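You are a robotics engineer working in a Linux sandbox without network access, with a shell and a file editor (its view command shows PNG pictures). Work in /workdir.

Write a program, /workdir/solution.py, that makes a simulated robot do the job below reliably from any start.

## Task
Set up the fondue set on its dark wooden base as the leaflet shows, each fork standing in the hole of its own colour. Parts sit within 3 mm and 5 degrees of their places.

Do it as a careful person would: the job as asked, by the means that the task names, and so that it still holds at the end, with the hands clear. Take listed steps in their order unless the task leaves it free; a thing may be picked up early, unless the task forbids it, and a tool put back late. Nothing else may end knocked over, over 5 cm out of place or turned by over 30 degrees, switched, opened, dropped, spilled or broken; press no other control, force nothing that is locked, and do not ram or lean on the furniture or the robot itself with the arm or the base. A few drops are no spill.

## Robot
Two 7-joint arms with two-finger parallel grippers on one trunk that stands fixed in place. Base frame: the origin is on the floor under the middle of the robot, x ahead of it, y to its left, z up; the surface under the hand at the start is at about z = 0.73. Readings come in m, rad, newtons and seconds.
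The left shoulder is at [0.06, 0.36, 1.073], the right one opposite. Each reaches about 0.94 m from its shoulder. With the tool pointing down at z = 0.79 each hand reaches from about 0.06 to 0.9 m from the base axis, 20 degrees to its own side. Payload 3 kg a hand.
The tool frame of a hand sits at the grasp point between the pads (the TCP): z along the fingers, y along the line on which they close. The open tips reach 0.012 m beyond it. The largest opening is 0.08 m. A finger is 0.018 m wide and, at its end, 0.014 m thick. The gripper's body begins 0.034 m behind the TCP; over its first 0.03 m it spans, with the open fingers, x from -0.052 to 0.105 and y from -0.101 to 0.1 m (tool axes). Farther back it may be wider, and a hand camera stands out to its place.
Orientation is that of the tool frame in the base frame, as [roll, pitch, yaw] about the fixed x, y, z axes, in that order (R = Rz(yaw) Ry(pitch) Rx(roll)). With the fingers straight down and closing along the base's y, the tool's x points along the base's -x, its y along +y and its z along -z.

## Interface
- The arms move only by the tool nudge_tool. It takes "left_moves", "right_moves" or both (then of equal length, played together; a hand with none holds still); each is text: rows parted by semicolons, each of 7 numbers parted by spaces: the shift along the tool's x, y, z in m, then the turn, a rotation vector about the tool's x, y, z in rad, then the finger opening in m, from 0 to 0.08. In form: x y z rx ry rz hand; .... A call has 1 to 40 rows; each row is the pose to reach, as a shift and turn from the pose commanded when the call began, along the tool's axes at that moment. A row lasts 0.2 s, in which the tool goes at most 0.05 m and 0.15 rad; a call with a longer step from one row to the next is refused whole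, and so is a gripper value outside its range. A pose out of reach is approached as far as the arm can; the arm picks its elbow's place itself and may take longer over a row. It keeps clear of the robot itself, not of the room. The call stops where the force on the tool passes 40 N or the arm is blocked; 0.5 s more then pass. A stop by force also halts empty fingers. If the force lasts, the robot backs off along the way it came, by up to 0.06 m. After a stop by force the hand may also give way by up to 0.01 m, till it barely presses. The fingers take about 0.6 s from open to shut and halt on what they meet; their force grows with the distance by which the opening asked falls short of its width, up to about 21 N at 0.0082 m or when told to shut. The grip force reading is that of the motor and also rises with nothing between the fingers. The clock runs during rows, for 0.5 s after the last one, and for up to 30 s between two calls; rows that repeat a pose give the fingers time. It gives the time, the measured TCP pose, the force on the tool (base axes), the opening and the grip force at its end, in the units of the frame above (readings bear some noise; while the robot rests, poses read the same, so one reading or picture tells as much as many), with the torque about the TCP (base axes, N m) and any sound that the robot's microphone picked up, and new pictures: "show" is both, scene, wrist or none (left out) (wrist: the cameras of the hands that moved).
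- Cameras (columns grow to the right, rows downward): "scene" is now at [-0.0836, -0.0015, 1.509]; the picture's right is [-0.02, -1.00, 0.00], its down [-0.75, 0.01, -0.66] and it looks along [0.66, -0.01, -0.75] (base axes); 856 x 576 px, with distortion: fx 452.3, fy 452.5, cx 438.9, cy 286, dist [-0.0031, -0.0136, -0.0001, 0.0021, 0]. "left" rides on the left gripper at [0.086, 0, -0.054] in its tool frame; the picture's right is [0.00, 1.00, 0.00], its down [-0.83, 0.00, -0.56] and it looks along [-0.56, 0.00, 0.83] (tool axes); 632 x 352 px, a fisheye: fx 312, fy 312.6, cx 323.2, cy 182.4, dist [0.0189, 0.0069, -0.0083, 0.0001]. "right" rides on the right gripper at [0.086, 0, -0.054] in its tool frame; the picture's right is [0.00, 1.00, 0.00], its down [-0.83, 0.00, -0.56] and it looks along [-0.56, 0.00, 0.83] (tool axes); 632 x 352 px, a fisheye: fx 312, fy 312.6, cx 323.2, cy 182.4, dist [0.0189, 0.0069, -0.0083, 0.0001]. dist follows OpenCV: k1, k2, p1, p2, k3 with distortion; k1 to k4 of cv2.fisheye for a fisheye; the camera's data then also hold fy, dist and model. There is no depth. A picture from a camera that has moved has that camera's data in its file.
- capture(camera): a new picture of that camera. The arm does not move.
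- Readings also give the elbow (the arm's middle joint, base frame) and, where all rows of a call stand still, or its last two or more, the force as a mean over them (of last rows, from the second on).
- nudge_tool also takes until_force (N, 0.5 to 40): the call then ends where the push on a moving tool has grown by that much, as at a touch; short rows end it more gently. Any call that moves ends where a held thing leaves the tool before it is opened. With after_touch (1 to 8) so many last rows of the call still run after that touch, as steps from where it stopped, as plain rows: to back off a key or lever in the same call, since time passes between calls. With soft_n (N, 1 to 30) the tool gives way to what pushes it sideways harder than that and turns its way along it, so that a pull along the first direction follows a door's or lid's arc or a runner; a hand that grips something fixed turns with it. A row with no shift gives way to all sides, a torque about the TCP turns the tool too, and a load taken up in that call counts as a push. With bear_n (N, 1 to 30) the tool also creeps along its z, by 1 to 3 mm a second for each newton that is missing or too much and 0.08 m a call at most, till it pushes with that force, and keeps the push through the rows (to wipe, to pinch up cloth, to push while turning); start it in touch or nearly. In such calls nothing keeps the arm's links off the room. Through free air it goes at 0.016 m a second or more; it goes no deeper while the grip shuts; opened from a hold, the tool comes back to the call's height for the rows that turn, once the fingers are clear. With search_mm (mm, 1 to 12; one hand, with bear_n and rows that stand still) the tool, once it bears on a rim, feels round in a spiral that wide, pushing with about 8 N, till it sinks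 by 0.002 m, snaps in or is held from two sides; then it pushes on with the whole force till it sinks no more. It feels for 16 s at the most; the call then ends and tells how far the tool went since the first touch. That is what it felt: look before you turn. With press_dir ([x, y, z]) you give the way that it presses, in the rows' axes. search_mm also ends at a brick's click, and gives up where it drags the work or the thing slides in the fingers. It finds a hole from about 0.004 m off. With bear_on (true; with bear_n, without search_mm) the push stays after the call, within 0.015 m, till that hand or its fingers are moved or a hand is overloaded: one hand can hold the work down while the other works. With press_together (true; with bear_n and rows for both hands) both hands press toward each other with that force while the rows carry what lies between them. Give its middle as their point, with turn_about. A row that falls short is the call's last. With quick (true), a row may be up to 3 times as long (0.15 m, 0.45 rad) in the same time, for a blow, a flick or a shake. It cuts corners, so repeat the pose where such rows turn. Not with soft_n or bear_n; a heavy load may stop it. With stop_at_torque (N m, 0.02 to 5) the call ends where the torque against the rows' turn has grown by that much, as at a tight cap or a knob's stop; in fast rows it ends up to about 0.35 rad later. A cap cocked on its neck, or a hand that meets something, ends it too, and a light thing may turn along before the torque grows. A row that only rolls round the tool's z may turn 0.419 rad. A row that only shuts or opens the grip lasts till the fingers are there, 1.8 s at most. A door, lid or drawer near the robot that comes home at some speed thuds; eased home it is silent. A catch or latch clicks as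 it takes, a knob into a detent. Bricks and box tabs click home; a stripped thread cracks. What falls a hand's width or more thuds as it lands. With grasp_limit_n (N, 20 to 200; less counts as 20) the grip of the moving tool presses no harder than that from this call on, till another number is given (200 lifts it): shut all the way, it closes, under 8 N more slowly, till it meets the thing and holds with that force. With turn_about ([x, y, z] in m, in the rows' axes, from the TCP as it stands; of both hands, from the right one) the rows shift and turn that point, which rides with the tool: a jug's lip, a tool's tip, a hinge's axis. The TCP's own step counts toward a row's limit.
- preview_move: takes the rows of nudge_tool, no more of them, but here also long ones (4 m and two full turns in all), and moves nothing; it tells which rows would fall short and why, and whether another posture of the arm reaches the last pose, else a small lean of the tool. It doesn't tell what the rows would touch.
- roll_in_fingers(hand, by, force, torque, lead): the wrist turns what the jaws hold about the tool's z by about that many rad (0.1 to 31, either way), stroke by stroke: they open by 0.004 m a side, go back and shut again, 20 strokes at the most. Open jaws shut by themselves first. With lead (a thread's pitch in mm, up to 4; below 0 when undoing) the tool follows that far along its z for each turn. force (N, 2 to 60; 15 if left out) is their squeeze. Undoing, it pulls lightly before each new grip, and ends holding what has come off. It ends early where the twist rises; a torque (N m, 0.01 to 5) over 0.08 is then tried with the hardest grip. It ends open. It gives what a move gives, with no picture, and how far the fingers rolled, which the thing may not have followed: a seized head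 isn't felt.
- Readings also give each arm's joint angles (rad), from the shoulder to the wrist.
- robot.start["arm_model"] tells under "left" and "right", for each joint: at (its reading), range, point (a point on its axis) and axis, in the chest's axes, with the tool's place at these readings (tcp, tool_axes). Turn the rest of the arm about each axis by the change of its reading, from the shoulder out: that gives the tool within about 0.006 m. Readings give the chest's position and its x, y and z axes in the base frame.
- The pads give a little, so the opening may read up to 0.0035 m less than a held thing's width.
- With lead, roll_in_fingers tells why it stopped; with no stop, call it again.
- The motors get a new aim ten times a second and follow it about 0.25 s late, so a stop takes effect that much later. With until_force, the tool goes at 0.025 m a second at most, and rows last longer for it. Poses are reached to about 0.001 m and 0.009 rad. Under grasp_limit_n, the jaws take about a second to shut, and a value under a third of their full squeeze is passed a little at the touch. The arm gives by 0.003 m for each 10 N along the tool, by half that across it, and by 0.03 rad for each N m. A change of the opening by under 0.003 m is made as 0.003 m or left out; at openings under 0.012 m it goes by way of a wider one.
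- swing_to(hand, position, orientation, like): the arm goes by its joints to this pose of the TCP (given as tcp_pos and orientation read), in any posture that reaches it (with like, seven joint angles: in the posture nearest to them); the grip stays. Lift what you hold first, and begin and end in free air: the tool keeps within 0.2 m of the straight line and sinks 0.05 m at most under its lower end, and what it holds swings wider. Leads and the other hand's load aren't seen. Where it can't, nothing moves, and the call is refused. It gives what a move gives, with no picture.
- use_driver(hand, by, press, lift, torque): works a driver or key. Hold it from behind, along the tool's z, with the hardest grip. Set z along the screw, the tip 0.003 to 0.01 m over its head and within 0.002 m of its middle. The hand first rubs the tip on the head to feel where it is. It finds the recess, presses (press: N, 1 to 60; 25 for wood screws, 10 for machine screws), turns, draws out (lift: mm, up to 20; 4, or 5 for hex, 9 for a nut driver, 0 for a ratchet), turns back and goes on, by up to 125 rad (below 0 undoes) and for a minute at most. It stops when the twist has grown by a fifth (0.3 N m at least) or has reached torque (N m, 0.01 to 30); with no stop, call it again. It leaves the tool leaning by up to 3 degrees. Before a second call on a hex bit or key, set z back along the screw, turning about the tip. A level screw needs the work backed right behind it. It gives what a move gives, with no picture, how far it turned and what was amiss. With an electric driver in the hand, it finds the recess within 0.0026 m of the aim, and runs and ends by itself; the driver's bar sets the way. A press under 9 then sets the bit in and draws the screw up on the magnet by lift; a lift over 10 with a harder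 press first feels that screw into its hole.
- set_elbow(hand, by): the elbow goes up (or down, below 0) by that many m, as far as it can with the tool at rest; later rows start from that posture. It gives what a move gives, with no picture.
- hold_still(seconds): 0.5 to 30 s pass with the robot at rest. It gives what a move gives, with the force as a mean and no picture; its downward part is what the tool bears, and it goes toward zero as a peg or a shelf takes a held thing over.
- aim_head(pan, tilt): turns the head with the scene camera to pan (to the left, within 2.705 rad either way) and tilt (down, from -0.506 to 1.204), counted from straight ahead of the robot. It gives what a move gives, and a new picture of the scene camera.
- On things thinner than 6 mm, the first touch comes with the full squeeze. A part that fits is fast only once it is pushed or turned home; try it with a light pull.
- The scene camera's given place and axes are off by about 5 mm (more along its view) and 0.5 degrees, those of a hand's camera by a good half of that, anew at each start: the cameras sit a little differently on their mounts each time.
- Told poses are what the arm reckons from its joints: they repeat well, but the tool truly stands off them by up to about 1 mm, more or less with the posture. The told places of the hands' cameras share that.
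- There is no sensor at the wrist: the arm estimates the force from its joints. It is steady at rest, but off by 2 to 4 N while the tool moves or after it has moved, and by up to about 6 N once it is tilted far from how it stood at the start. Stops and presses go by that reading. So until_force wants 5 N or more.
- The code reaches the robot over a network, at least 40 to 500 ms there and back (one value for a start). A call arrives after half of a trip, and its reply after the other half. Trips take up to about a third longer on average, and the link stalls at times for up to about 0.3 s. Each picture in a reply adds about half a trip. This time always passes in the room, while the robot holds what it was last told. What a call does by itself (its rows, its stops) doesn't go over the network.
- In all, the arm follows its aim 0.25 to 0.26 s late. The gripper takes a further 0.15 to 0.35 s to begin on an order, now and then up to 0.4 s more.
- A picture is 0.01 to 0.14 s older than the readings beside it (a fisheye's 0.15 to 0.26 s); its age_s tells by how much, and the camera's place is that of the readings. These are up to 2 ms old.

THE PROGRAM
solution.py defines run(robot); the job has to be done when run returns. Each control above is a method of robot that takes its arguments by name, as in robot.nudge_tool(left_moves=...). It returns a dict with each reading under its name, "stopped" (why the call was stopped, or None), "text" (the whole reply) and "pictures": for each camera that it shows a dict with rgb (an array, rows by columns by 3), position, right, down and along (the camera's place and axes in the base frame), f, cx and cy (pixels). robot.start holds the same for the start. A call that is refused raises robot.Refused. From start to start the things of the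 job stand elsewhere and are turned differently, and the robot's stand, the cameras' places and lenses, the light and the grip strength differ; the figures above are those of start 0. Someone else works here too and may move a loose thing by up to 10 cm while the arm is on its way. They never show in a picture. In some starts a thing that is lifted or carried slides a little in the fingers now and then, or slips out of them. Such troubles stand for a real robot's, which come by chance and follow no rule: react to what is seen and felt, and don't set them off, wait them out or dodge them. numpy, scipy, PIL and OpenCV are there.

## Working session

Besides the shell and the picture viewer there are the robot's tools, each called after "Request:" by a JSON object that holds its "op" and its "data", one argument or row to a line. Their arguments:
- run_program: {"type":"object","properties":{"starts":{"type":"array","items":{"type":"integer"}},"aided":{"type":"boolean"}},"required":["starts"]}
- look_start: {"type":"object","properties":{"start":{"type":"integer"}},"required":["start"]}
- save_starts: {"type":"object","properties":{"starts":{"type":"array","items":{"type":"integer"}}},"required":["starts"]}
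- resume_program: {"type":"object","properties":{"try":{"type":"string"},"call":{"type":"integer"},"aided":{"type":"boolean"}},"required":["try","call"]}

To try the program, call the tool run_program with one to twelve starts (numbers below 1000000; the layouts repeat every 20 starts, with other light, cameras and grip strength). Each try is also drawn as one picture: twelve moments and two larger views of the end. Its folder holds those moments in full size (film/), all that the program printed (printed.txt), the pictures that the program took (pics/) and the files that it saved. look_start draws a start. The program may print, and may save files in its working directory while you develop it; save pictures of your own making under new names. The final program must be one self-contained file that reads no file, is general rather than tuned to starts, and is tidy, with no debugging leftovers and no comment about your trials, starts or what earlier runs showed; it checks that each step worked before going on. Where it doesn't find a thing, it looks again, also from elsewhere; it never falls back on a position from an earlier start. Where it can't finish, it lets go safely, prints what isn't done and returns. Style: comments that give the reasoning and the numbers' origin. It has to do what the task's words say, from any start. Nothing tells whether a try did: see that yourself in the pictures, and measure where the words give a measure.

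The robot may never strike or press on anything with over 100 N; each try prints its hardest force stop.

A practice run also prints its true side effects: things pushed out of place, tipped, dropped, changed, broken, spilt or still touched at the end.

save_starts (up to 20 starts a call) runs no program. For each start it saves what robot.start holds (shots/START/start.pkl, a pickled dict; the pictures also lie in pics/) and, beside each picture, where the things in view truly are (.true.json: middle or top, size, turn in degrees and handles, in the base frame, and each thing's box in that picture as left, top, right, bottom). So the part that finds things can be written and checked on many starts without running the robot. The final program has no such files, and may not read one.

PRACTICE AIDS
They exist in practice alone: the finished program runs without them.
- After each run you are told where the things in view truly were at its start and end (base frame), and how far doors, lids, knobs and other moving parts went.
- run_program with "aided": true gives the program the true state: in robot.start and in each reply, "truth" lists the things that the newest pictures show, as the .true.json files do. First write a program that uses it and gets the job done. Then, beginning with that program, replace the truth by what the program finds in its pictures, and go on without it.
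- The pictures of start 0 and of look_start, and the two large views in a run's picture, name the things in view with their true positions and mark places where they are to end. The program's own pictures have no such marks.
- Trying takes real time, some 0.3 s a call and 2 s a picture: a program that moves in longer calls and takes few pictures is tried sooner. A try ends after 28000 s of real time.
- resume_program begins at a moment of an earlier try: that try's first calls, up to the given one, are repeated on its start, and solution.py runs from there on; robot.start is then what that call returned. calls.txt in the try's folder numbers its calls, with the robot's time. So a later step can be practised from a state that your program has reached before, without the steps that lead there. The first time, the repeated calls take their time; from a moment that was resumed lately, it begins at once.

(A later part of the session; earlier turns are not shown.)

```bash
cd /workdir && cat src/20_space.py src/30_kit.py
```

```text
# ---------------------------------------------------------------------------------------------
# The hands, and the room that they need
# ---------------------------------------------------------------------------------------------

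def fingers(opening):
    """Pad, slanted shank and root of both fingers, in the tool frame."""
    half = opening / 2
    left = [((-0.009, half, -0.012), (0.009, half + 0.014, 0.012)),
            ((-0.010, half + 0.002, -0.021), (0.010, half + 0.021, -0.012)),
            ((-0.010, half + 0.008, -0.034), (0.010, half + 0.027, -0.021))]
    return Solid(boxes=left + [((a[0], -b[1], a[2]), (b[0], -a[1], b[2])) for a, b in left])


def pad_outline(opening):
    """Edges of the black pads and of their white shanks, as the hand camera sees them. The sizes
    were fitted to pictures of many cameras, whose mounts' errors average out."""
    front, top, tip, seam, back = 0.00875, -0.00595, 0.009, 0.0092, 0.0141
    pieces = []
    for mirror in ((1, 1, 1), (1, -1, 1)):
        for a, b, outward, contrast, count in (
                ((front, seam, top + 0.002), (front, seam, tip - 0.002), Y, DARK_INSIDE, 14),
                ((0.007, seam - 0.001, top), (-0.007, seam - 0.001, top), Y, DARK_INSIDE, 10),
                ((front, 0.001, tip), (front, seam - 0.001, tip), Z, DARK_INSIDE, 8),
                ((front, seam + 0.001, tip), (front, back - 0.001, tip), Z, ANY, 3),
                ((front, 0.002, top), (front, seam - 0.001, top), -Z, ANY, 6),
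                ((front, back, top + 0.004), (front, back, tip - 0.002), Y, ANY, 10)):
            a, b = (np.add(p, opening / 2 * Y) * mirror for p in (a, b))
            pieces.append(line(a, b, outward * mirror, contrast, count))
    return Edges.join(pieces)


# The hand in its tool frame, measured in side views: the body; then the box on its back, the
# camera, its strut, and the arm's last link.
PALM = ((-0.024, -0.103, -0.112), (0.024, 0.103, -0.034))
HAND_SKIN = Solid([(0.046, 0.046, -0.20, -0.107)],
                  [PALM, ((-0.053, -0.018, -0.082), (-0.025, 0.018, -0.040)),
                   ((0.078, -0.017, -0.082), (0.112, 0.017, -0.046)),
                   ((0.024, -0.007, -0.098), (0.078, 0.007, -0.070))]).points(0.014)
# The hand camera's nominal place on the tool: it looks 34.2 degrees back toward the fingers.
CAMERA_MOUNT = Pose((0.086, 0, -0.054), rot(-0.5971 * Y) @ rot(np.pi / 2 * Z))

# The clearance that is ample, (sideways, below). The wrist's is large because the arm picks its
# elbow's place itself, which moves the wrist by a few cm.
AMPLE_FINGERS, AMPLE_HAND, AMPLE_WRIST = (0.0075, 0.003), (0.02, 0.012), (0.04, 0.04)
AMPLE_UNDER_WAY = (0.015, 0.015)


class HeightMap:
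    """How high the things on the table stand at each place. The hand always comes from above,
    so whatever is under a thing's top counts as solid. `clutter` is a second such map, of things
    whose heights are only guessed."""

    CELL = 0.0025
    ORIGIN = np.array([0.0, -1.0])
    SHAPE = (520, 800)

    def __init__(self, level, clutter=None):
        self.heights = np.full(self.SHAPE, level, np.float32)
        self.clutter = clutter or self
        self.grown = {}

    @classmethod
    def places(cls, z):
        xy = np.moveaxis(np.indices(cls.SHAPE), 0, -1) * cls.CELL + cls.ORIGIN
        return np.dstack([xy, np.full(cls.SHAPE, z)])

    @classmethod
    def cells(cls, points):
        return tuple(np.clip(((points[..., i] - float(cls.ORIGIN[i])) / cls.CELL + 0.5)
                             .astype(np.int32), 0, cls.SHAPE[i] - 1) for i in range(2))

    def add(self, points):
        """Raises the map to these surface points, which lie closer together than its cells."""
        np.maximum.at(self.heights, self.cells(points), points[:, 2].astype(np.float32))
        self.grown = {}

    def within(self, margin):
        """The map of the greatest heights within `margin`."""
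        radius = int(round(margin / self.CELL))
        if radius not in self.grown:
            disc = cv2.getStructuringElement(cv2.MORPH_ELLIPSE, (2 * radius + 1,) * 2)
            self.grown[radius] = cv2.dilate(self.heights, disc)
        return self.grown[radius]

    def gap(self, points, margin=0.0):
        """How far each set of points (..., n, 3) stands above everything within `margin`."""
        return np.min(points[..., 2] - self.within(margin)[self.cells(points)], -1)

    def room(self, points, ample):
        """Clearance of each set of points as a share of `ample`: 1 at most, and below 0 where
        they are inside something."""
        cells, (sideways, below) = self.cells(points), ample
        gaps = {share: np.min(points[..., 2] - self.within(share * sideways)[cells], -1)
                for share in (0.33, 0.67, 1.0)}
        return np.max([np.minimum(share, gap / below) for share, gap in gaps.items()], 0)


# ---------------------------------------------------------------------------------------------
# The arms
# ---------------------------------------------------------------------------------------------

DOWN = np.diag([-1.0, 1.0, -1.0])
FULL_OPENING = 0.08
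# Lengths from the arm model: TCP to the wrist's level, the wrist's sideways step, shoulder to
# elbow, elbow to wrist, and the angle by which the forearm's axis misses the elbow.
WRIST_BACK, WRIST_STEP, UPPER_ARM, FOREARM, FOREARM_SKEW = 0.207, 0.088, 0.3266, 0.3928, 0.2116
LONGEST_REACH = 0.708           # 11 mm short of the stretched arm
# Wrist and forearm, as the head camera shows them, are covered by balls of 52 mm radius. Their
# centres: (along the wrist's hinge toward the other arm, back along the forearm).
WRIST_BALLS = ((0, 0), (0.04, 0), (0.08, 0), (0.075, 0.06), (0.055, 0.12), (0.02, 0.18), (0, 0.24))
WRIST_DOME = 0.052 * np.concatenate([ring_points(np.sin(t), -np.cos(t), count)
                                     for t, count in ((0, 1), (0.5, 6), (1.0, 10), (1.5, 12))])


def tool_turn(yaw, lean=0.0):
    """Fingers down, camera behind them when seen along `yaw`; lean tips them away from it."""
    return rot(yaw * Z) @ rot(-lean * Y) @ DOWN


class Posture:
    """Where wrist and forearm stand for tool poses (p, R), with the elbow up."""

    def __init__(self, arm, p, R):
        z = R[..., 2]
        hub = p - WRIST_BACK * z
        outward = unit((hub - arm.shoulder) * [1, 1, 0])
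        forearm = unit(outward - 0.5 * Z)
        for _ in range(4):
            step = unit(forearm - np.sum(forearm * z, -1, keepdims=True) * z)
            wrist = hub - WRIST_STEP * step
            reach = np.linalg.norm(wrist - arm.shoulder, axis=-1, keepdims=True)
            ahead = (wrist - arm.shoulder) / reach
            up = unit(Z - ahead[..., 2:] * ahead)
            cosine = (FOREARM ** 2 + reach ** 2 - UPPER_ARM ** 2) / (2 * FOREARM * reach)
            slope = np.arccos(np.clip(cosine, -1, 1)) + FOREARM_SKEW
            forearm = np.cos(slope) * ahead - np.sin(slope) * up
        self.wrist, self.forearm, self.reach = wrist, forearm, reach[..., 0]
        self.hinge = -arm.mirror * np.cross(z, step)
        bend = (np.arccos(np.clip(np.sum(forearm * z, -1), -1, 1))
                * np.sign(np.sum(step * outward, -1)))
        # The last joint reads 0 with the camera toward the wrist; the two arms are mirrored.
        roll = arm.mirror * np.arctan2(np.sum(step * R[..., 1], -1), -np.sum(step * R[..., 0], -1))
        middle, half_range = np.mean(arm.roll_range), np.ptp(arm.roll_range) / 2
        self.roll = middle + wrap(roll - middle)
        # 1 is comfortable and 0 the limit: of the arm's length, of folding it (0.26 m), of the
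        # wrist coming straight (its two rolls then line up), and of the last joint's range.
        self.ease = np.minimum.reduce([
            (LONGEST_REACH - self.reach) / 0.03, (self.reach - 0.26) / 0.04,
            (bend - 0.25) / 0.2, (half_range - 0.25 - np.abs(self.roll - middle)) / 0.2,
            np.ones_like(self.reach)])

    def skin(self):
        """Points on the underside of the wrist and of the forearm's last 0.24 m."""
        centres = [self.wrist + a * self.hinge - b * self.forearm for a, b in WRIST_BALLS]
        points = np.stack(centres, -2)[..., None, :] + WRIST_DOME
        return points.reshape(*self.reach.shape, len(centres) * len(WRIST_DOME), 3).astype(np.float32)


def straight(poses, stride):
    """Rows that lead from pose to pose in even steps of at most `stride` m, or 5 rad for each m
    of it."""
    efforts = np.cumsum([0] + [max(np.linalg.norm(b.p - a.p), 1e-9,
                                   np.linalg.norm(rotvec(a.R.T @ b.R)) / 5) / stride
                               for a, b in zip(poses, poses[1:])])
    marks = np.interp(np.linspace(0, efforts[-1], int(efforts[-1]) + 2)[1:-1], efforts,
                      np.arange(len(poses)))
    return [poses[int(mark)].toward(poses[int(mark) + 1], mark % 1) for mark in marks] + [poses[-1]]


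class Trouble(Exception):
    """Something did not go as planned; the text says what."""


class Arm:
    """One arm with its hand camera. Every move is reckoned from the measured pose, so that the
    small steady gap between that and the commanded one drops out."""

    def __init__(self, robot, side):
        self.robot, self.side = robot, side
        self.mirror = -1 if side == "left" else 1
        start = robot.start
        model = start["arm_model"][side]
        self.shoulder = np.add(start["chest position"], model["point"][0])
        self.roll_range = model["range"][6]
        self.take_readings(start)
        self.opening = FULL_OPENING
        self.mount_error, self.mount_support = Pose(), 0.0

    def take_readings(self, reply):
        self.reply = reply
        angles = reply[self.side + "_orientation"]
        self.pose = Pose(reply[self.side + "_tcp_pos"],
                         Rotation.from_euler("xyz", angles).as_matrix())
        self.width = reply[self.side + "_gripper_width"]

    def run(self, poses, show=False, **options):
        """Plays these poses as rows. Tells whether a touch that was asked for ended them."""
        origin = self.pose
        while poses:
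            steps = [origin.inv() @ pose for pose in poses[:40]]
            turns = [rotvec(step.R) for step in steps]
            # A rotation vector flips at half a turn, so a call ends well before that.
            count = next((i for i, t in enumerate(turns) if np.linalg.norm(t) > 2.6), len(turns))
            rows = [" ".join(f"{v:.6f}" for v in (*step.p, *turn, self.opening))
                    for step, turn in zip(steps[:count], turns)]
            if show and count == len(poses):
                options["show"] = "wrist"
            reply = self.robot.nudge_tool(**{self.side + "_moves": ";".join(rows)}, **options)
            self.take_readings(reply)
            stopped = reply["stopped"] or ""
            if "as much as was asked" in stopped or "it sank" in stopped:
                return True
            if stopped or "out of reach" in reply["text"]:
                raise Trouble(stopped or f"the {self.side} arm fell short")
            origin, poses = poses[count - 1], poses[count:]
        return False

    def glide(self, goal, stride=0.015, show=False, **options):
        """A straight move at `stride` m a row. The arm follows 0.25 s late and a picture is as
        much older again, so two rows that stand still come before one."""
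        return self.run(straight([self.pose, goal], stride) + [goal] * (2 * show), show, **options)

    def set_opening(self, opening):
        if opening != self.opening:
            self.opening = opening
            self.run([self.pose] * 3)

    def holds(self, kind):
        return (self.opening == 0
                and abs(self.width - kind.grip_width) < min(0.003, kind.grip_width / 2))

    def view(self):
        """The hand camera's picture, from the last reply if it came with one."""
        picture = self.reply.get("pictures", {}).get(self.side)
        if picture is None:
            picture = self.robot.capture(camera=self.side)["pictures"][self.side]
        view = View(picture)
        self.pose = view.pose @ CAMERA_MOUNT.inv()
        view.pose, view.arm = view.pose @ self.mount_error, self
        view.screens = [(self.pose, fingers(self.width)), (self.pose, Solid(boxes=[PALM]))]
        return view

    def calibrate(self):
        """Finds how the camera sits on its mount from where it sees the wide open fingers, whose
        place is known. The try in which most of their outline agreed is kept."""
        view, pads = self.view(), pad_outline(self.width)
        view.pose, view.screens = CAMERA_MOUNT, []
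        # The mount is off by some 3 mm and 0.25 degrees, and more along the line of sight.
        guess = Guess(Pose(), [0.003, 0.003, 0.004, 0.004, 0.004, 0.004], CAMERA_MOUNT)
        fit = search([view], lambda eye: pads, guess)
        if fit.support > self.mount_support:
            self.mount_error = CAMERA_MOUNT.inv() @ fit.pose.inv() @ CAMERA_MOUNT
            self.mount_support = fit.support

    def score(self, heights, p, R, opening):
        """How well the arm can stand at many tool poses: the least of its ease and of the
        clearances of fingers, hand and wrist, each 1 where ample."""
        score = Posture(self, p, R).ease
        for skin, ample in ((fingers(opening).points(0.007), AMPLE_FINGERS),
                            (HAND_SKIN, AMPLE_HAND), (None, AMPLE_WRIST)):
            ok = score > 0
            points = Posture(self, p[ok], R[ok]).skin() if skin is None else carried(skin, p[ok], R[ok])
            score[ok] = np.minimum(score[ok], heights.room(points, ample))
        return score


# ---------------------------------------------------------------------------------------------
# The kit. Sizes were measured in close views and by touch. Each part's frame has its origin in
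# the middle of its underside and z along its axis; the base's x runs along its length.
# ---------------------------------------------------------------------------------------------

DECK, BLOCK_TOP, BOARD_THICKNESS = 0.020, 0.045, 0.009
FORK_HOLES = np.array([[x, y, BLOCK_TOP] for x in (-0.127, 0.127) for y in (0.05, 0.0, -0.05)])
LEG_HOLES = np.array([0.059 * heading(a) + DECK * Z for a in np.radians([90, 210, 330])])
PAINT_RADIUS, FORK_HOLE_RADIUS, LEG_HOLE_RADIUS, RECESS_RADIUS = 0.013, 0.006, 0.0041, 0.029
# Against the wood, brass has less blue for its green, the red enamel less green for its red, and
# paper more blue for its red.
GOLD_INSIDE, RED_INSIDE, PALE_INSIDE = unit([[0, -0.6, 1], [-0.5, 1, 0.3], [0.4, 0, -1]])
FINE = 0.002                    # spacing of the points that fill the height map

# The base lies in a nest of battens on the parts board, which also bears the racks and rails.
BOARD = ((-0.42, -0.093, -BOARD_THICKNESS), (0.42, 0.217, 0.0))
BLOCKS = (((-0.145, -0.075, 0), (-0.109, 0.075, BLOCK_TOP)),
          ((0.109, -0.075, 0), (0.145, 0.075, BLOCK_TOP)))
FORK_RACK = ((0.167, 0.139, 0), (0.413, 0.165, 0.030))
LEG_RACK = ((-0.158, 0.149, 0), (-0.032, 0.175, 0.011))
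FIXTURES = Solid(boxes=[
    BOARD, *BLOCKS, FORK_RACK, LEG_RACK, ((-0.145, -0.075, 0), (0.145, 0.075, DECK)),
    ((-0.155, -0.085, 0), (0.155, 0.085, 0.006)),
    ((-0.369, -0.088, 0), (-0.361, 0.052, 0.008)), ((-0.299, -0.088, 0), (-0.291, 0.052, 0.008))])
FIXTURE_SURFACE = FIXTURES.points(FINE)
FORK_SLOTS = np.array([[0.185 + 0.042 * i, 0.152, 0.0] for i in range(6)])
LEG_SLOTS = np.array([[-0.05 - 0.045 * i, 0.162, 0.003] for i in range(3)])

BASE_MARKS = Edges.join(
    [circle(PAINT_RADIUS, BLOCK_TOP, BRIGHT_INSIDE, 24, hole) for hole in FORK_HOLES]
    + [circle(FORK_HOLE_RADIUS, BLOCK_TOP, DARK_INSIDE, 16, hole) for hole in FORK_HOLES]
    + [circle(LEG_HOLE_RADIUS, DECK, DARK_INSIDE, 16, hole) for hole in LEG_HOLES])


def base_marks(eye):
    """The paint rings and holes, which give the base's pose finely from close by."""
    return BASE_MARKS


def base_outline(eye):
    """What shows of the base and its board from afar; it tells their two ends apart."""
    return Edges.join([BASE_MARKS, box_outline(*BOARD, eye, ANY, 0.02)]
                      + [box_outline(*block, eye, DARK_INSIDE, 0.01) for block in BLOCKS])


# The leaflet is a sheet that leans back on two ribs and a foot plate; y points to its reader.
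LEAFLET_HALF, LEAFLET_DEPTH, LEAFLET_HEIGHT, LEAFLET_RIDGE = 0.21, 0.0965, 0.265, -0.0575
LEAFLET = Solid(boxes=[
    ((-LEAFLET_HALF, np.interp(z, (0, LEAFLET_HEIGHT), (-LEAFLET_DEPTH, LEAFLET_RIDGE - 0.004)), z),
     (LEAFLET_HALF, np.interp(z, (0, LEAFLET_HEIGHT), (LEAFLET_DEPTH, LEAFLET_RIDGE)),
      z + LEAFLET_HEIGHT / 20)) for z in np.arange(20) * LEAFLET_HEIGHT / 20])
LEAFLET_SURFACE = LEAFLET.points(FINE)


def leaflet_outline(eye):
    """The sheet's top and sides, and its foot (from the front) or the plate's (from behind)."""
    top, front, back = (np.array([0, y, z]) for y, z in (
        (LEAFLET_RIDGE, LEAFLET_HEIGHT), (LEAFLET_DEPTH, 0), (-LEAFLET_DEPTH, 0.002)))
    side, from_behind = LEAFLET_HALF * X, eye[1] < 0
    foot = back if from_behind else front
    pieces = [line(top - side, top + side, Z, PALE_INSIDE, 40),
              line(foot - side, foot + side, -Z, PALE_INSIDE, 40)]
    for end in (side, -side):
        pieces.append(line(top + end, front + end, end, PALE_INSIDE, 20))
        pieces.append(line(back + end, front + end, end, PALE_INSIDE, 12 * from_behind))
    return Edges.join(pieces)


GREY = (0.6, 1.5)               # blue over red of a colourless thing in any light; wood has 0.5


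class Kind(Solid):
    """A sort of part: its shape, its look and how it is held."""

    shape = ()                  # tubes, and boxes if any
    circles = ()                # (radius, height) of those that show from afar
    patch = ()                  # (radius, height) of circles on which its colour is read
    blueness = (0.0, np.inf)    # the range of its blue as a share of its red
    stands_at = 0.0             # how far over the board it is laid out
    period = 0.0                # the turn after which it looks and fits the same; 0 if round
    grip_radius = 0.0           # where the TCP stands: 0 on the axis, else astride a wall
    grip_height = 0.0
    grip_width = 0.0
    opening = FULL_OPENING
    most_lean = np.radians(45)
    over_flange = False         # whether the finger tips stand just above a part of it
    sink = 0.0                  # how far it goes into what holds it

    def __init__(self):
        super().__init__(*self.shape)
        self.name = type(self).__name__.lower()
        self.surface, self.skin = self.points(FINE), self.points(0.008)
        self.height, self.radius = self.surface[:, 2].max(), self.tubes[:, 1].max()
        self.patch_points = np.concatenate([ring_points(r, z, 24) for r, z in self.patch])

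    def edges(self, eye):
        raise NotImplementedError

    def outline(self, eye):
        """The part's edges that it doesn't hide itself, for a camera at `eye`."""
        edges = Edges.join(self.edges(eye))
        return edges.only(~self.hides(edges.points, eye))

    def shows(self, view, fit):
        """Whether a fit is one of this part, by its edges and by its colour."""
        if fit.support < 0.45 or fit.in_view < 0.25:
            return False
        colours = view.colours(fit.pose(self.patch_points))
        if len(colours) == 0:
            return True
        red, _, blue = np.median(colours, 0) + 1
        return self.blueness[0] < blue / red < self.blueness[1]

    def grips(self):
        """Tool poses in the part's frame; turned about the part's axis they give all others."""
        grips = []
        for lean in np.radians(np.arange(-45, 46, 7.5)):
            # A leaning finger's corner reaches lower than its tip.
            rise = (0.009 * abs(np.sin(lean)) + 0.012 * (np.cos(lean) - 1)) * self.over_flange
            grips += [Pose((0, y, self.grip_height + rise), tool_turn(0, lean))
                      for y in {self.grip_radius, -self.grip_radius}
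                      if abs(lean) < self.most_lean + 1e-6]
        return grips

    def can_grip(self, p, R):
        return np.ones(p.shape[:-1], bool)


class Cup(Kind):
    shape = ([(0.025, 0.028, 0.0, 0.036), (0.0, 0.025, 0.0, 0.003)],)
    circles = ((0.025, 0.036), (0.028, 0.036))
    patch, blueness = ((0.008, 0.0355), (0.016, 0.0355)), GREY
    grip_height, grip_width, opening, sink = 0.030, 0.056, 0.076, 0.0105

    def edges(self, eye):
        # The polished wall mirrors the wood around it; only the bright lip stands out.
        return [circle(0.025, 0.0356, DARK_INSIDE, 64), circle(0.028, 0.0349, BRIGHT_INSIDE, 64)]


class Crown(Kind):
    shape = ([(0.0, 0.024, 0.0, 0.006), (0.0, 0.029, 0.006, 0.010), (0.0105, 0.0145, 0.010, 0.024)],)
    circles = ((0.029, 0.009), (0.0105, 0.024))
    patch, blueness = ((0.017, 0.010), (0.026, 0.010)), (0.0, 0.72)
    period = np.pi / 6
    grip_height, grip_width, opening, sink = 0.0245, 0.029, 0.052, 0.006
    most_lean, over_flange = np.radians(30), True
    DOTS = Edges.join([circle(0.0025, 0.010, DARK_INSIDE, 8, 0.022 * heading(a))
                       for a in np.radians(np.arange(0, 360, 30))])

    def edges(self, eye):
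        return [rim(0.0288, 0.009, 1, 1, eye, GOLD_INSIDE), rim(0.0288, 0.0067, 1, -1, eye, GOLD_INSIDE),
                circle(0.01075, 0.0235, DARK_INSIDE, 32), self.DOTS]


class Leg(Kind):
    shape = ([(0.0, 0.00375, 0.0, 0.087), (0.0, 0.0073, 0.008, 0.079)],)
    patch = ((0.0073, 0.03), (0.0073, 0.055))
    grip_height, grip_width, opening, sink = 0.069, 0.0146, 0.030, 0.008

    def edges(self, eye):
        return [flanks(0.0073, 0.010, 0.077, eye, DARK_INSIDE, 24),
                rim(0.0073, 0.008, 1, -1, eye, DARK_INSIDE, count=32),
                rim(0.0073, 0.079, 1, 1, eye, DARK_INSIDE, ANY, count=32)]


class Ring(Kind):
    shape = ([(0.047, 0.071, 0.0, 0.009)],)
    circles = ((0.071, 0.006), (0.047, 0.006))
    patch, blueness = ((0.052, 0.009), (0.066, 0.009)), GREY
    stands_at = 0.008
    period = 2 * np.pi / 3
    grip_radius, grip_height, grip_width, opening, sink = 0.059, 0.009, 0.0245, 0.044, 0.0095
    most_lean = np.radians(22.5)
    HOLES = Edges.join([circle(0.0045, 0.009, ANY, 20, hole) for hole in LEG_HOLES])

    def edges(self, eye):
        return [rim(r, z, wall, face, eye, DARK_INSIDE, count=72)
                for r, wall in ((0.071, 1), (0.047, -1))
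                for z, face in ((0.0086, 1), (0.0005, -1))] + [self.HOLES]

    def can_grip(self, p, R):
        """Between the holes, so that the pins come up clear of the fingers."""
        return np.linalg.norm(p[..., None, :2] - LEG_HOLES[:, :2], axis=-1).min(-1) > 0.02


class Pot(Kind):
    shape = ([(0.0715, 0.075, 0.005, 0.079), (0.0, 0.0715, 0.0, 0.009)],
             [((-0.0194, 0.070, 0.0565), (0.0194, 0.092, 0.0652)),
              ((-0.0194, -0.092, 0.0565), (0.0194, -0.070, 0.0652))])
    circles = ((0.0715, 0.079), (0.075, 0.079))
    patch, blueness = ((0.04, 0.079), (0.06, 0.079)), GREY
    period = np.pi
    grip_radius, grip_height, grip_width, opening, sink = 0.0733, 0.068, 0.005, 0.030, 0.0065
    most_lean = np.radians(22.5)

    def edges(self, eye):
        # The glossy wall mirrors the wood, so only the lip and the handles are used.
        handles = Edges.join([box_outline(*box, eye, RED_INSIDE, 0.0015, 0.0032) for box in self.boxes])
        return [circle(0.0715, 0.0785, -RED_INSIDE, 160),
                handles.only(np.abs(handles.points[:, 1]) > 0.078)]

    def can_grip(self, p, R):
        """Beside the handles."""
        return np.abs(p[..., 0]) > 0.034


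class Collar(Kind):
    shape = ([(0.040, 0.070, 0.0, 0.005), (0.040, 0.076, 0.005, 0.008), (0.040, 0.043, 0.008, 0.024)],)
    circles = ((0.076, 0.007), (0.040, 0.024))
    patch, blueness = ((0.055, 0.008), (0.069, 0.008)), GREY
    grip_radius, grip_height, grip_width, opening, sink = 0.0415, 0.0225, 0.004, 0.026, 0.0065
    most_lean, over_flange = np.radians(22.5), True

    def edges(self, eye):
        return [rim(0.076, 0.008, 1, 1, eye, count=96), rim(0.076, 0.006, 1, -1, eye, count=96),
                rim(0.043, 0.0235, 1, 1, eye, crease=ANY), circle(0.0399, 0.0235)]


class Fork(Kind):
    shape = ([(0.0, 0.0052, 0.0, 0.088), (0.0, 0.002, 0.088, 0.165)],
             [((-0.004, -0.0004, 0.165), (0.004, 0.0004, 0.194))])
    patch = ((0.0053, 0.05), (0.0053, 0.075))
    period = np.pi
    grip_height, grip_width, opening, sink = 0.177, 0.008, 0.022, 0.035
    # The head is a Y of 2 mm wire: two short branches, then the tines.
    WIRES = [(Pose((x * side, 0, z), rot(slant * side * Y)), z0, z1) for side in (-1, 1)
             for x, z, slant, z0, z1 in ((0, 0.166, 0.4, 0.003, 0.007), (0.0031, 0.174, 0, 0.002, 0.012))]

    def edges(self, eye):
        head = [flanks(0.0009, z0, z1, pose.inv()(eye), count=4).placed(pose)
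                for pose, z0, z1 in self.WIRES]
        # The handle's end is seen only over a hole, whose own rim has the opposite contrast.
        return [flanks(0.0052, 0.003, 0.085, eye, count=20),
                rim(0.0049, 0.0, 1, -1, eye, BRIGHT_INSIDE, count=32),
                rim(0.0053, 0.088, 1, 1, eye, crease=BRIGHT_INSIDE, count=40),
                flanks(0.002, 0.1, 0.16, eye, count=12), Edges.join(head)]

    def can_grip(self, p, R):
        """Across both tines, which keeps it from turning."""
        return np.abs(R[..., 0, 1]) > 0.999


CUP, CROWN, LEG, RING, POT, COLLAR, FORK = Cup(), Crown(), Leg(), Ring(), Pot(), Collar(), Fork()
```

```bash
cd /workdir && cat src/40_table.py src/50_moves.py
```

```text
# ---------------------------------------------------------------------------------------------
# Finding things, and what is known of the table
# ---------------------------------------------------------------------------------------------

TABLE_LEVEL = 0.73              # as given; the base's fit then tells it more finely


def slopes(view, z):
    """The picture redrawn on the height map's cells, as if all that it shows lay at height z:
    for each colour, the slope of its logarithm, as a complex number."""
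    pixels = view.project(HeightMap.places(z))
    shade = np.log(view.read(pixels) + 25)
    return (cv2.Sobel(shade, -1, 0, 1) + 1j * cv2.Sobel(shade, -1, 1, 0)) * view.frames(pixels)[..., None]


def peaks(scores, count):
    """The cells of the highest peaks that stand at least 2 cm apart."""
    cells = np.argwhere((scores >= cv2.dilate(scores, np.ones((17, 17)))) & (scores > 0))
    return [tuple(cell) for cell in cells[np.argsort(-scores[tuple(cells.T)])[:count]]]


def cell_place(cell, z):
    return np.append(HeightMap.ORIGIN + np.multiply(cell, HeightMap.CELL), z)


def roundness(view, circles, level):
    """For each cell, how well the picture's edges run round it on these circles (radius, height
    over `level`)."""
    votes = 0
    for radius, z in circles:
        slope = slopes(view, level + z)
        # Squaring a slope doubles its angle, so it counts the same whichever side is lighter.
        edges = np.sum(slope ** 2, -1) / (np.sum(np.abs(slope) ** 2, -1) + 0.5)
        offsets = grid(*[(radius + 0.008, HeightMap.CELL)] * 2) @ [1, 1j]
        band = np.exp(-0.5 * ((np.abs(offsets) - radius) / 0.002) ** 2)
        ring = band / band.sum() * np.exp(2j * np.angle(offsets))
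        votes += (cv2.filter2D(edges.real.astype(np.float32), -1, ring.real)
                  + cv2.filter2D(edges.imag.astype(np.float32), -1, ring.imag))
    return votes


def base_guesses(view):
    """Poses at which six round marks lie like the base's paint rings."""
    level = TABLE_LEVEL + BOARD_THICKNESS
    marks = roundness(view, [(PAINT_RADIUS, BLOCK_TOP), (FORK_HOLE_RADIUS, BLOCK_TOP)], level)
    marks = cv2.dilate(marks, np.ones((3, 3)))
    yaws, scores = np.radians(np.arange(0, 180, 2)), []
    for yaw in yaws:
        steps = np.round(FORK_HOLES @ rot(yaw * Z).T / HeightMap.CELL).astype(int)[:, :2]
        scores.append(sum(np.roll(marks, -step, (0, 1)) for step in steps))
    scores = np.array(scores)
    return [upright(cell_place(cell, level), yaws[np.argmax(scores[:, cell[0], cell[1]])] + end)
            for cell in peaks(scores.max(0), 3) for end in (0, np.pi)]


def find_base(view):
    """The best fit of base and board anywhere in a picture from afar."""
    return max((search([view], base_outline, Guess(pose, [0.006, 0.006, 0.006, 0, 0, 0.02]))
                for pose in base_guesses(view)), key=lambda fit: fit.support)


def find_leaflet(view, base):
    """The leaflet stands along the side of the board that bears the racks, facing it."""
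    side = BOARD[1][1] + LEAFLET_DEPTH + 0.01
    guesses = [Guess(base @ upright((x, side, -BOARD_THICKNESS), np.pi), [0.04, 0.02, 0, 0, 0, 0.05])
               for x in np.linspace(-0.3, 0.3, 7)]
    return max((search([view], leaflet_outline, guess) for guess in guesses),
               key=lambda fit: fit.support * fit.in_view).pose


def fit_loose(view, kind, pose, shift, tilt):
    """Fits a part that stands near `pose`, turned any way about its axis."""
    def guess(pose, sigma):
        # The top is what shows best, so a tilt is counted about that.
        return Guess(pose, sigma, pose @ Pose(kind.height * Z))

    def agreement(pose):
        edges, normals, _ = edges_in_sight(view, kind.outline, pose)
        score = score_edges(view, view.project(pose(edges.points)), normals, edges.contrast, 2)
        return (score - 0.2) * len(normals)

    fit = search([view], kind.outline, guess(pose, [shift, shift, 0.004, tilt, tilt, 0]))
    if kind.period:
        turned = max((fit.pose @ upright((0, 0, 0), share * kind.period)
                      for share in np.linspace(-0.5, 0.5, 41)), key=agreement)
        fit = search([view], kind.outline, guess(turned, [0.002, 0.002, 0.002, 0.03, 0.03, 0.04]))
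    return fit


def hue(colours):
    """Where colours (..., 3) lie on the colour wheel, as unit vectors."""
    return unit(colours @ np.array([[1, -0.5, -0.5], [0, 0.866, -0.866]]).T)


class Part:
    """One part. Its pose is in the base's frame, and None while it is held or not found."""

    def __init__(self, kind, pose=None):
        self.kind, self.pose = kind, pose
        self.name = kind.name
        self.seat, self.rests_in = None, None

    @property
    def aim(self):
        """The seat, moved most of the way to where the part that takes it was seen to stand."""
        below = self.rests_in
        if below is None or not below.seated:
            return self.seat
        return self.seat.shifted(0.7 * (below.pose.p - below.seat.p) * (1, 1, 0))

    @property
    def seated(self):
        """Whether it was last seen in its seat, with a third to spare of the 3 mm and 5 degrees
        that the job allows."""
        if self.pose is None or self.seat is None:
            return False
        off = self.seat.inv() @ self.pose
        turn = wrap(off.yaw, self.kind.period) if self.kind.period else 0
        return (np.linalg.norm(off(self.kind.height / 2 * Z) - self.kind.height / 2 * Z) < 0.002
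                and np.hypot(off.tilt, turn) < np.radians(3.3))


class Table:
    """The base's pose, and all else relative to it, so that a better look at the base sets the
    rest right as well."""

    def __init__(self, base, leaflet):
        self.base, self.leaflet = base, base.inv() @ leaflet
        self.parts = []
        self.clutter = np.zeros((0, 3))

    def of(self, kind):
        return [part for part in self.parts if part.kind is kind]

    def standing(self, but=None):
        return [part for part in self.parts if part.pose is not None and part is not but]

    def screens(self, but=None):
        """What may hide things from a camera, without the part or the FIXTURES looked at."""
        return ([(self.base, FIXTURES)] * (but is not FIXTURES) + [(self.base @ self.leaflet, LEAFLET)]
                + [(self.base @ part.pose, part.kind) for part in self.standing(but)])

    def heights(self, but=None):
        level = self.base.p[2] - BOARD_THICKNESS
        heights = HeightMap(level, HeightMap(level))
        heights.add(self.base(np.concatenate(
            [FIXTURE_SURFACE, self.leaflet(LEAFLET_SURFACE)]
            + [part.pose(part.kind.surface) for part in self.standing(but)])))
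        heights.clutter.add(self.base(self.clutter))
        return heights

    def note_clutter(self, view):
        """Clear edges round the board that no known thing explains are taken as the rims of
        other things, up to 45 mm high. The wood's grain stays under the threshold."""
        level = self.base.p[2] - BOARD_THICKNESS
        floor = HeightMap.places(level)
        local = self.base.inv()(floor)[..., :2]
        outside = np.max(np.maximum(BOARD[0][:2] - local, local - BOARD[1][:2]), -1)
        bare = (outside > 0) & (outside < 0.25)
        bare[bare] = view.behind(self.screens()).sees(floor[bare])
        bare = cv2.erode(bare.astype(np.uint8), np.ones((9, 9))) > 0
        rims = floor[bare & (np.sum(np.abs(slopes(view, level)) ** 2, -1) > 0.5)]
        sight = view.pose.p - rims
        self.clutter = self.base.inv()(np.concatenate(
            [rims + z * sight / sight[:, 2:] for z in (0.015, 0.03, 0.045)]))

    def is_free(self, part, pose):
        """Whether the middle of a part at this pose would be outside all that is known."""
        middle = pose(part.kind.height / 2 * Z)
        in_leaflet = np.all(np.abs(self.leaflet.inv()(middle)[:2]) < (LEAFLET_HALF, LEAFLET_DEPTH))
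        in_base = np.all(np.abs(middle[:2]) < BLOCKS[1][1][:2])
        return not (in_leaflet or in_base or any(
            np.linalg.norm((other.pose.p - middle)[:2]) < max(other.kind.radius, part.kind.radius)
            for other in self.standing(part)))

    def find(self, view, part):
        """Searches the whole picture for a round part; notes its pose and tells if it is there."""
        kind, view = part.kind, view.behind(self.screens(part))
        level, best = self.base.p[2] + kind.stands_at, None
        for cell in peaks(roundness(view, kind.circles, level), 8):
            pose = upright(cell_place(cell, level))
            if self.is_free(part, self.base.inv() @ pose):
                fit = fit_loose(view, kind, pose, 0.004, 0.12)
                if kind.shows(view, fit) and (best is None or fit.support > best.support):
                    best = fit
        if best:
            part.pose = self.base.inv() @ best.pose
        return best is not None


# ---------------------------------------------------------------------------------------------
# Choosing grips, viewpoints and routes
# ---------------------------------------------------------------------------------------------

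TURNS = np.radians(np.arange(0, 360, 7.5))
STAND_OFF = 0.07                # from here, over its grip, the camera sees the whole of a part


def stack(poses):
    return np.array([pose.p for pose in poses]), np.array([pose.R for pose in poses])


def stand_off(kind, pose, tool):
    """The way out of a grip on a part at `pose`: along the part's axis till the tips are 4 mm
    over its top, then straight up."""
    along = kind.height - kind.grip_height + 0.016
    clear = tool.shifted(along * pose.axis)
    return clear, clear.shifted((STAND_OFF - along) * Z)


class Grips:
    """All grips on a kind of part at one pose, by style and by turn about its axis: whether
    they are possible for an arm (score over 0), and how good they are (merit)."""

    def __init__(self, arm, heights, kind, pose):
        self.arm, self.kind, self.pose = arm, kind, pose
        self.local = [[upright((0, 0, 0), turn) @ grip for turn in TURNS] for grip in kind.grips()]
        p, R = (np.array(a) for a in zip(*map(stack, self.local)))
        self.allowed = kind.can_grip(p, R)
        p, R = pose(p), pose.R @ R
        posture = Posture(arm, p + STAND_OFF * pose.axis, R)
        self.score = np.minimum(arm.score(heights, p, R, kind.opening), posture.ease)
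        # Best are an upright hand that needs little moving, and fingers clear of clutter.
        tips = carried(fingers(kind.opening).points(0.007), p, R)
        amid_clutter = np.mean(tips[..., 2] < heights.clutter.within(0.005)[heights.cells(tips)], -1)
        turn = np.arccos(np.clip((np.sum(R * arm.pose.R, (-1, -2)) - 1) / 2, -1, 1))
        way = np.minimum(np.linalg.norm((p - arm.pose.p)[..., :2], axis=-1), 0.1)
        self.merit = (0.15 * self.score - 0.25 * np.arccos(np.clip(-R[..., 2, 2], -1, 1))
                      - 0.03 * np.abs(posture.roll) - 0.02 * turn - 0.3 * way - np.sqrt(amid_clutter))


class Transfer:
    """The best way for one arm to take a part from one pose to another with a single grip."""

    def __init__(self, source, target):
        kind, self.arm = source.kind, source.arm
        turn = TURNS[None, :] - TURNS[:, None]
        fits = np.abs(wrap(turn, kind.period)) < 1e-3 if kind.period else True
        score = np.minimum(source.score[:, :, None], target.score[:, None, :])
        score = np.where(source.allowed[:, :, None] & fits, score, -1)
        merit = np.where(score > 0, score + source.merit[:, :, None] + target.merit[:, None, :], -9)
        best = style, i, j = np.unravel_index(np.argmax(merit), merit.shape)
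        self.score, self.merit = score[best], merit[best]
        self.grip = source.local[style][i]
        self.target = target.pose @ upright((0, 0, 0), turn[i, j])


def plan_transfer(arms, heights, kind, source, target, stages):
    """A transfer straight to the target or, where no grip suits both ends well, to that one of
    the `stages` from which the best second one leads there."""
    def grips(pose):
        return [Grips(arm, heights, kind, pose) for arm in arms]

    def best(sources, targets):
        return max(map(Transfer, sources, targets), key=lambda transfer: transfer.merit)

    sources, targets = grips(source), grips(target)
    plan = best(sources, targets)
    # A second handling has its own risk, so it must gain a third of the ample room.
    worth = plan.score + 0.33
    for stage in stages:
        if worth > 0.6:
            break
        stops = grips(stage)
        first = best(sources, stops)
        if first.score > worth:
            second = best(grips(first.target), targets)
            if second.score > worth:
                plan, worth = first, min(first.score, second.score)
    if plan.score <= 0:
        raise Trouble(f"no grip on the {kind.name} has room and reach")
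    return plan


def plan_viewpoint(arms, heights, target, distance):
    """The arm and tool pose whose camera has a free view of a point from this distance."""
    R = np.array([tool_turn(yaw, lean) for yaw in TURNS[::2] for lean in np.radians([0, 15, 30])])
    along = R @ CAMERA_MOUNT.axis
    p = target - distance * along - R @ CAMERA_MOUNT.p
    sight = target - np.linspace(0.06, distance, 40)[:, None] * along[:, None]
    options = []
    for arm in arms:
        score = np.minimum(arm.score(heights, p, R, FULL_OPENING), heights.gap(sight, 0.01) / 0.01)
        merit = (score - 0.05 * np.abs(Posture(arm, p, R).roll) - 0.3 * along[:, 2]
                 - 0.3 * np.linalg.norm(p - arm.pose.p, axis=1))
        options += [(merit[i], arm, Pose(p[i], R[i])) for i in np.flatnonzero(score > 0.3)]
    if not options:
        raise Trouble("no hand camera can get a view there")
    return max(options, key=lambda option: option[0])[1:]


def turning(arm, start, goal):
    """The tool's orientation as a function of the share of the way, and the whole angle. The
    lean and the turn about the vertical are blended apart, and the turn goes the way round
    that keeps the last joint within its range."""
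    leans, yaws, rolls = [], [], []
    for pose in (start, goal):
        lean, away = swing(-Z, pose.axis), pose.p - arm.shoulder
        leans.append(rotvec(lean))
        yaws.append(Pose(R=lean.T @ pose.R @ DOWN).yaw)
        rolls.append(np.arctan2(away[1], away[0]) - arm.mirror * Posture(arm, pose.p, pose.R).roll)
    lean, turn = leans[1] - leans[0], rolls[1] - rolls[0]
    turn += wrap(yaws[1] - yaws[0] - turn)
    return (lambda t: rot(leans[0] + t * lean) @ rot((yaws[0] + t * turn) * Z) @ DOWN,
            abs(turn) + np.linalg.norm(lean))


def plan_route(arm, heights, goal, load=None):
    """Rows that take the tool up, across and down to `goal`, no higher than the things on the
    way demand, and round them where that is shorter. `load` is a held part's skin, in the tool
    frame."""
    start = arm.pose
    orientation, angle = turning(arm, start, goal)
    skin = np.concatenate([HAND_SKIN, fingers(arm.width).points(0.01)] + [load] * (load is not None))
    aside = unit(np.cross(Z, goal.p - start.p))
    corners = [(start.p + goal.p) / 2] + [start.p + share * (goal.p - start.p) + offset * aside
                                          for share in (0.05, 0.5, 0.95)
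                                          for offset in (-0.2, -0.13, -0.07, 0.07, 0.13, 0.2)]
    routes = []
    for corner in corners:
        way = np.array([start.p, corner, goal.p])
        lengths = np.cumsum([1e-9, *np.linalg.norm(np.diff(way, axis=0), axis=1)])
        t = np.linspace(0, 1, int(max(lengths[-1] / 0.012, angle / 0.06)) + 2)
        p = np.column_stack([np.interp(t * lengths[-1], lengths, c) for c in way.T])
        R = np.array([orientation(share) for share in t])
        body, wrist = carried(skin, p, R), Posture(arm, p, R).skin()
        lack = np.max([below - layer.gap(points, sideways) for layer, points, (sideways, below) in (
            (heights, body, AMPLE_UNDER_WAY), (heights.clutter, body, AMPLE_UNDER_WAY),
            (heights, wrist, AMPLE_WRIST))], 0)
        # Each point is as high as its neighbours need, and the way rises and falls just once.
        z = np.pad(p[:, 2] + np.maximum(lack, 0), 1, "edge")
        z = np.max([z[:-2], z[1:-1], z[2:]], 0)
        p[:, 2] = np.minimum(np.maximum.accumulate(z), np.maximum.accumulate(z[::-1])[::-1])
        ease = Posture(arm, p, R).ease.min()
        cost = lengths[-1] + 3 * p[:, 2].max() - 0.2 * ease + 5 * (ease < -0.2)
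        routes.append((cost, ease, [start, *map(Pose, p, R), goal]))
    _, ease, poses = min(routes, key=lambda route: route[0])
    if ease < -0.3:
        raise Trouble(f"the {arm.side} arm has no way there within its reach")
    # Rows of 25 mm are an easy pace, at which corners are cut by a few mm only.
    return straight(poses, 0.025)
```

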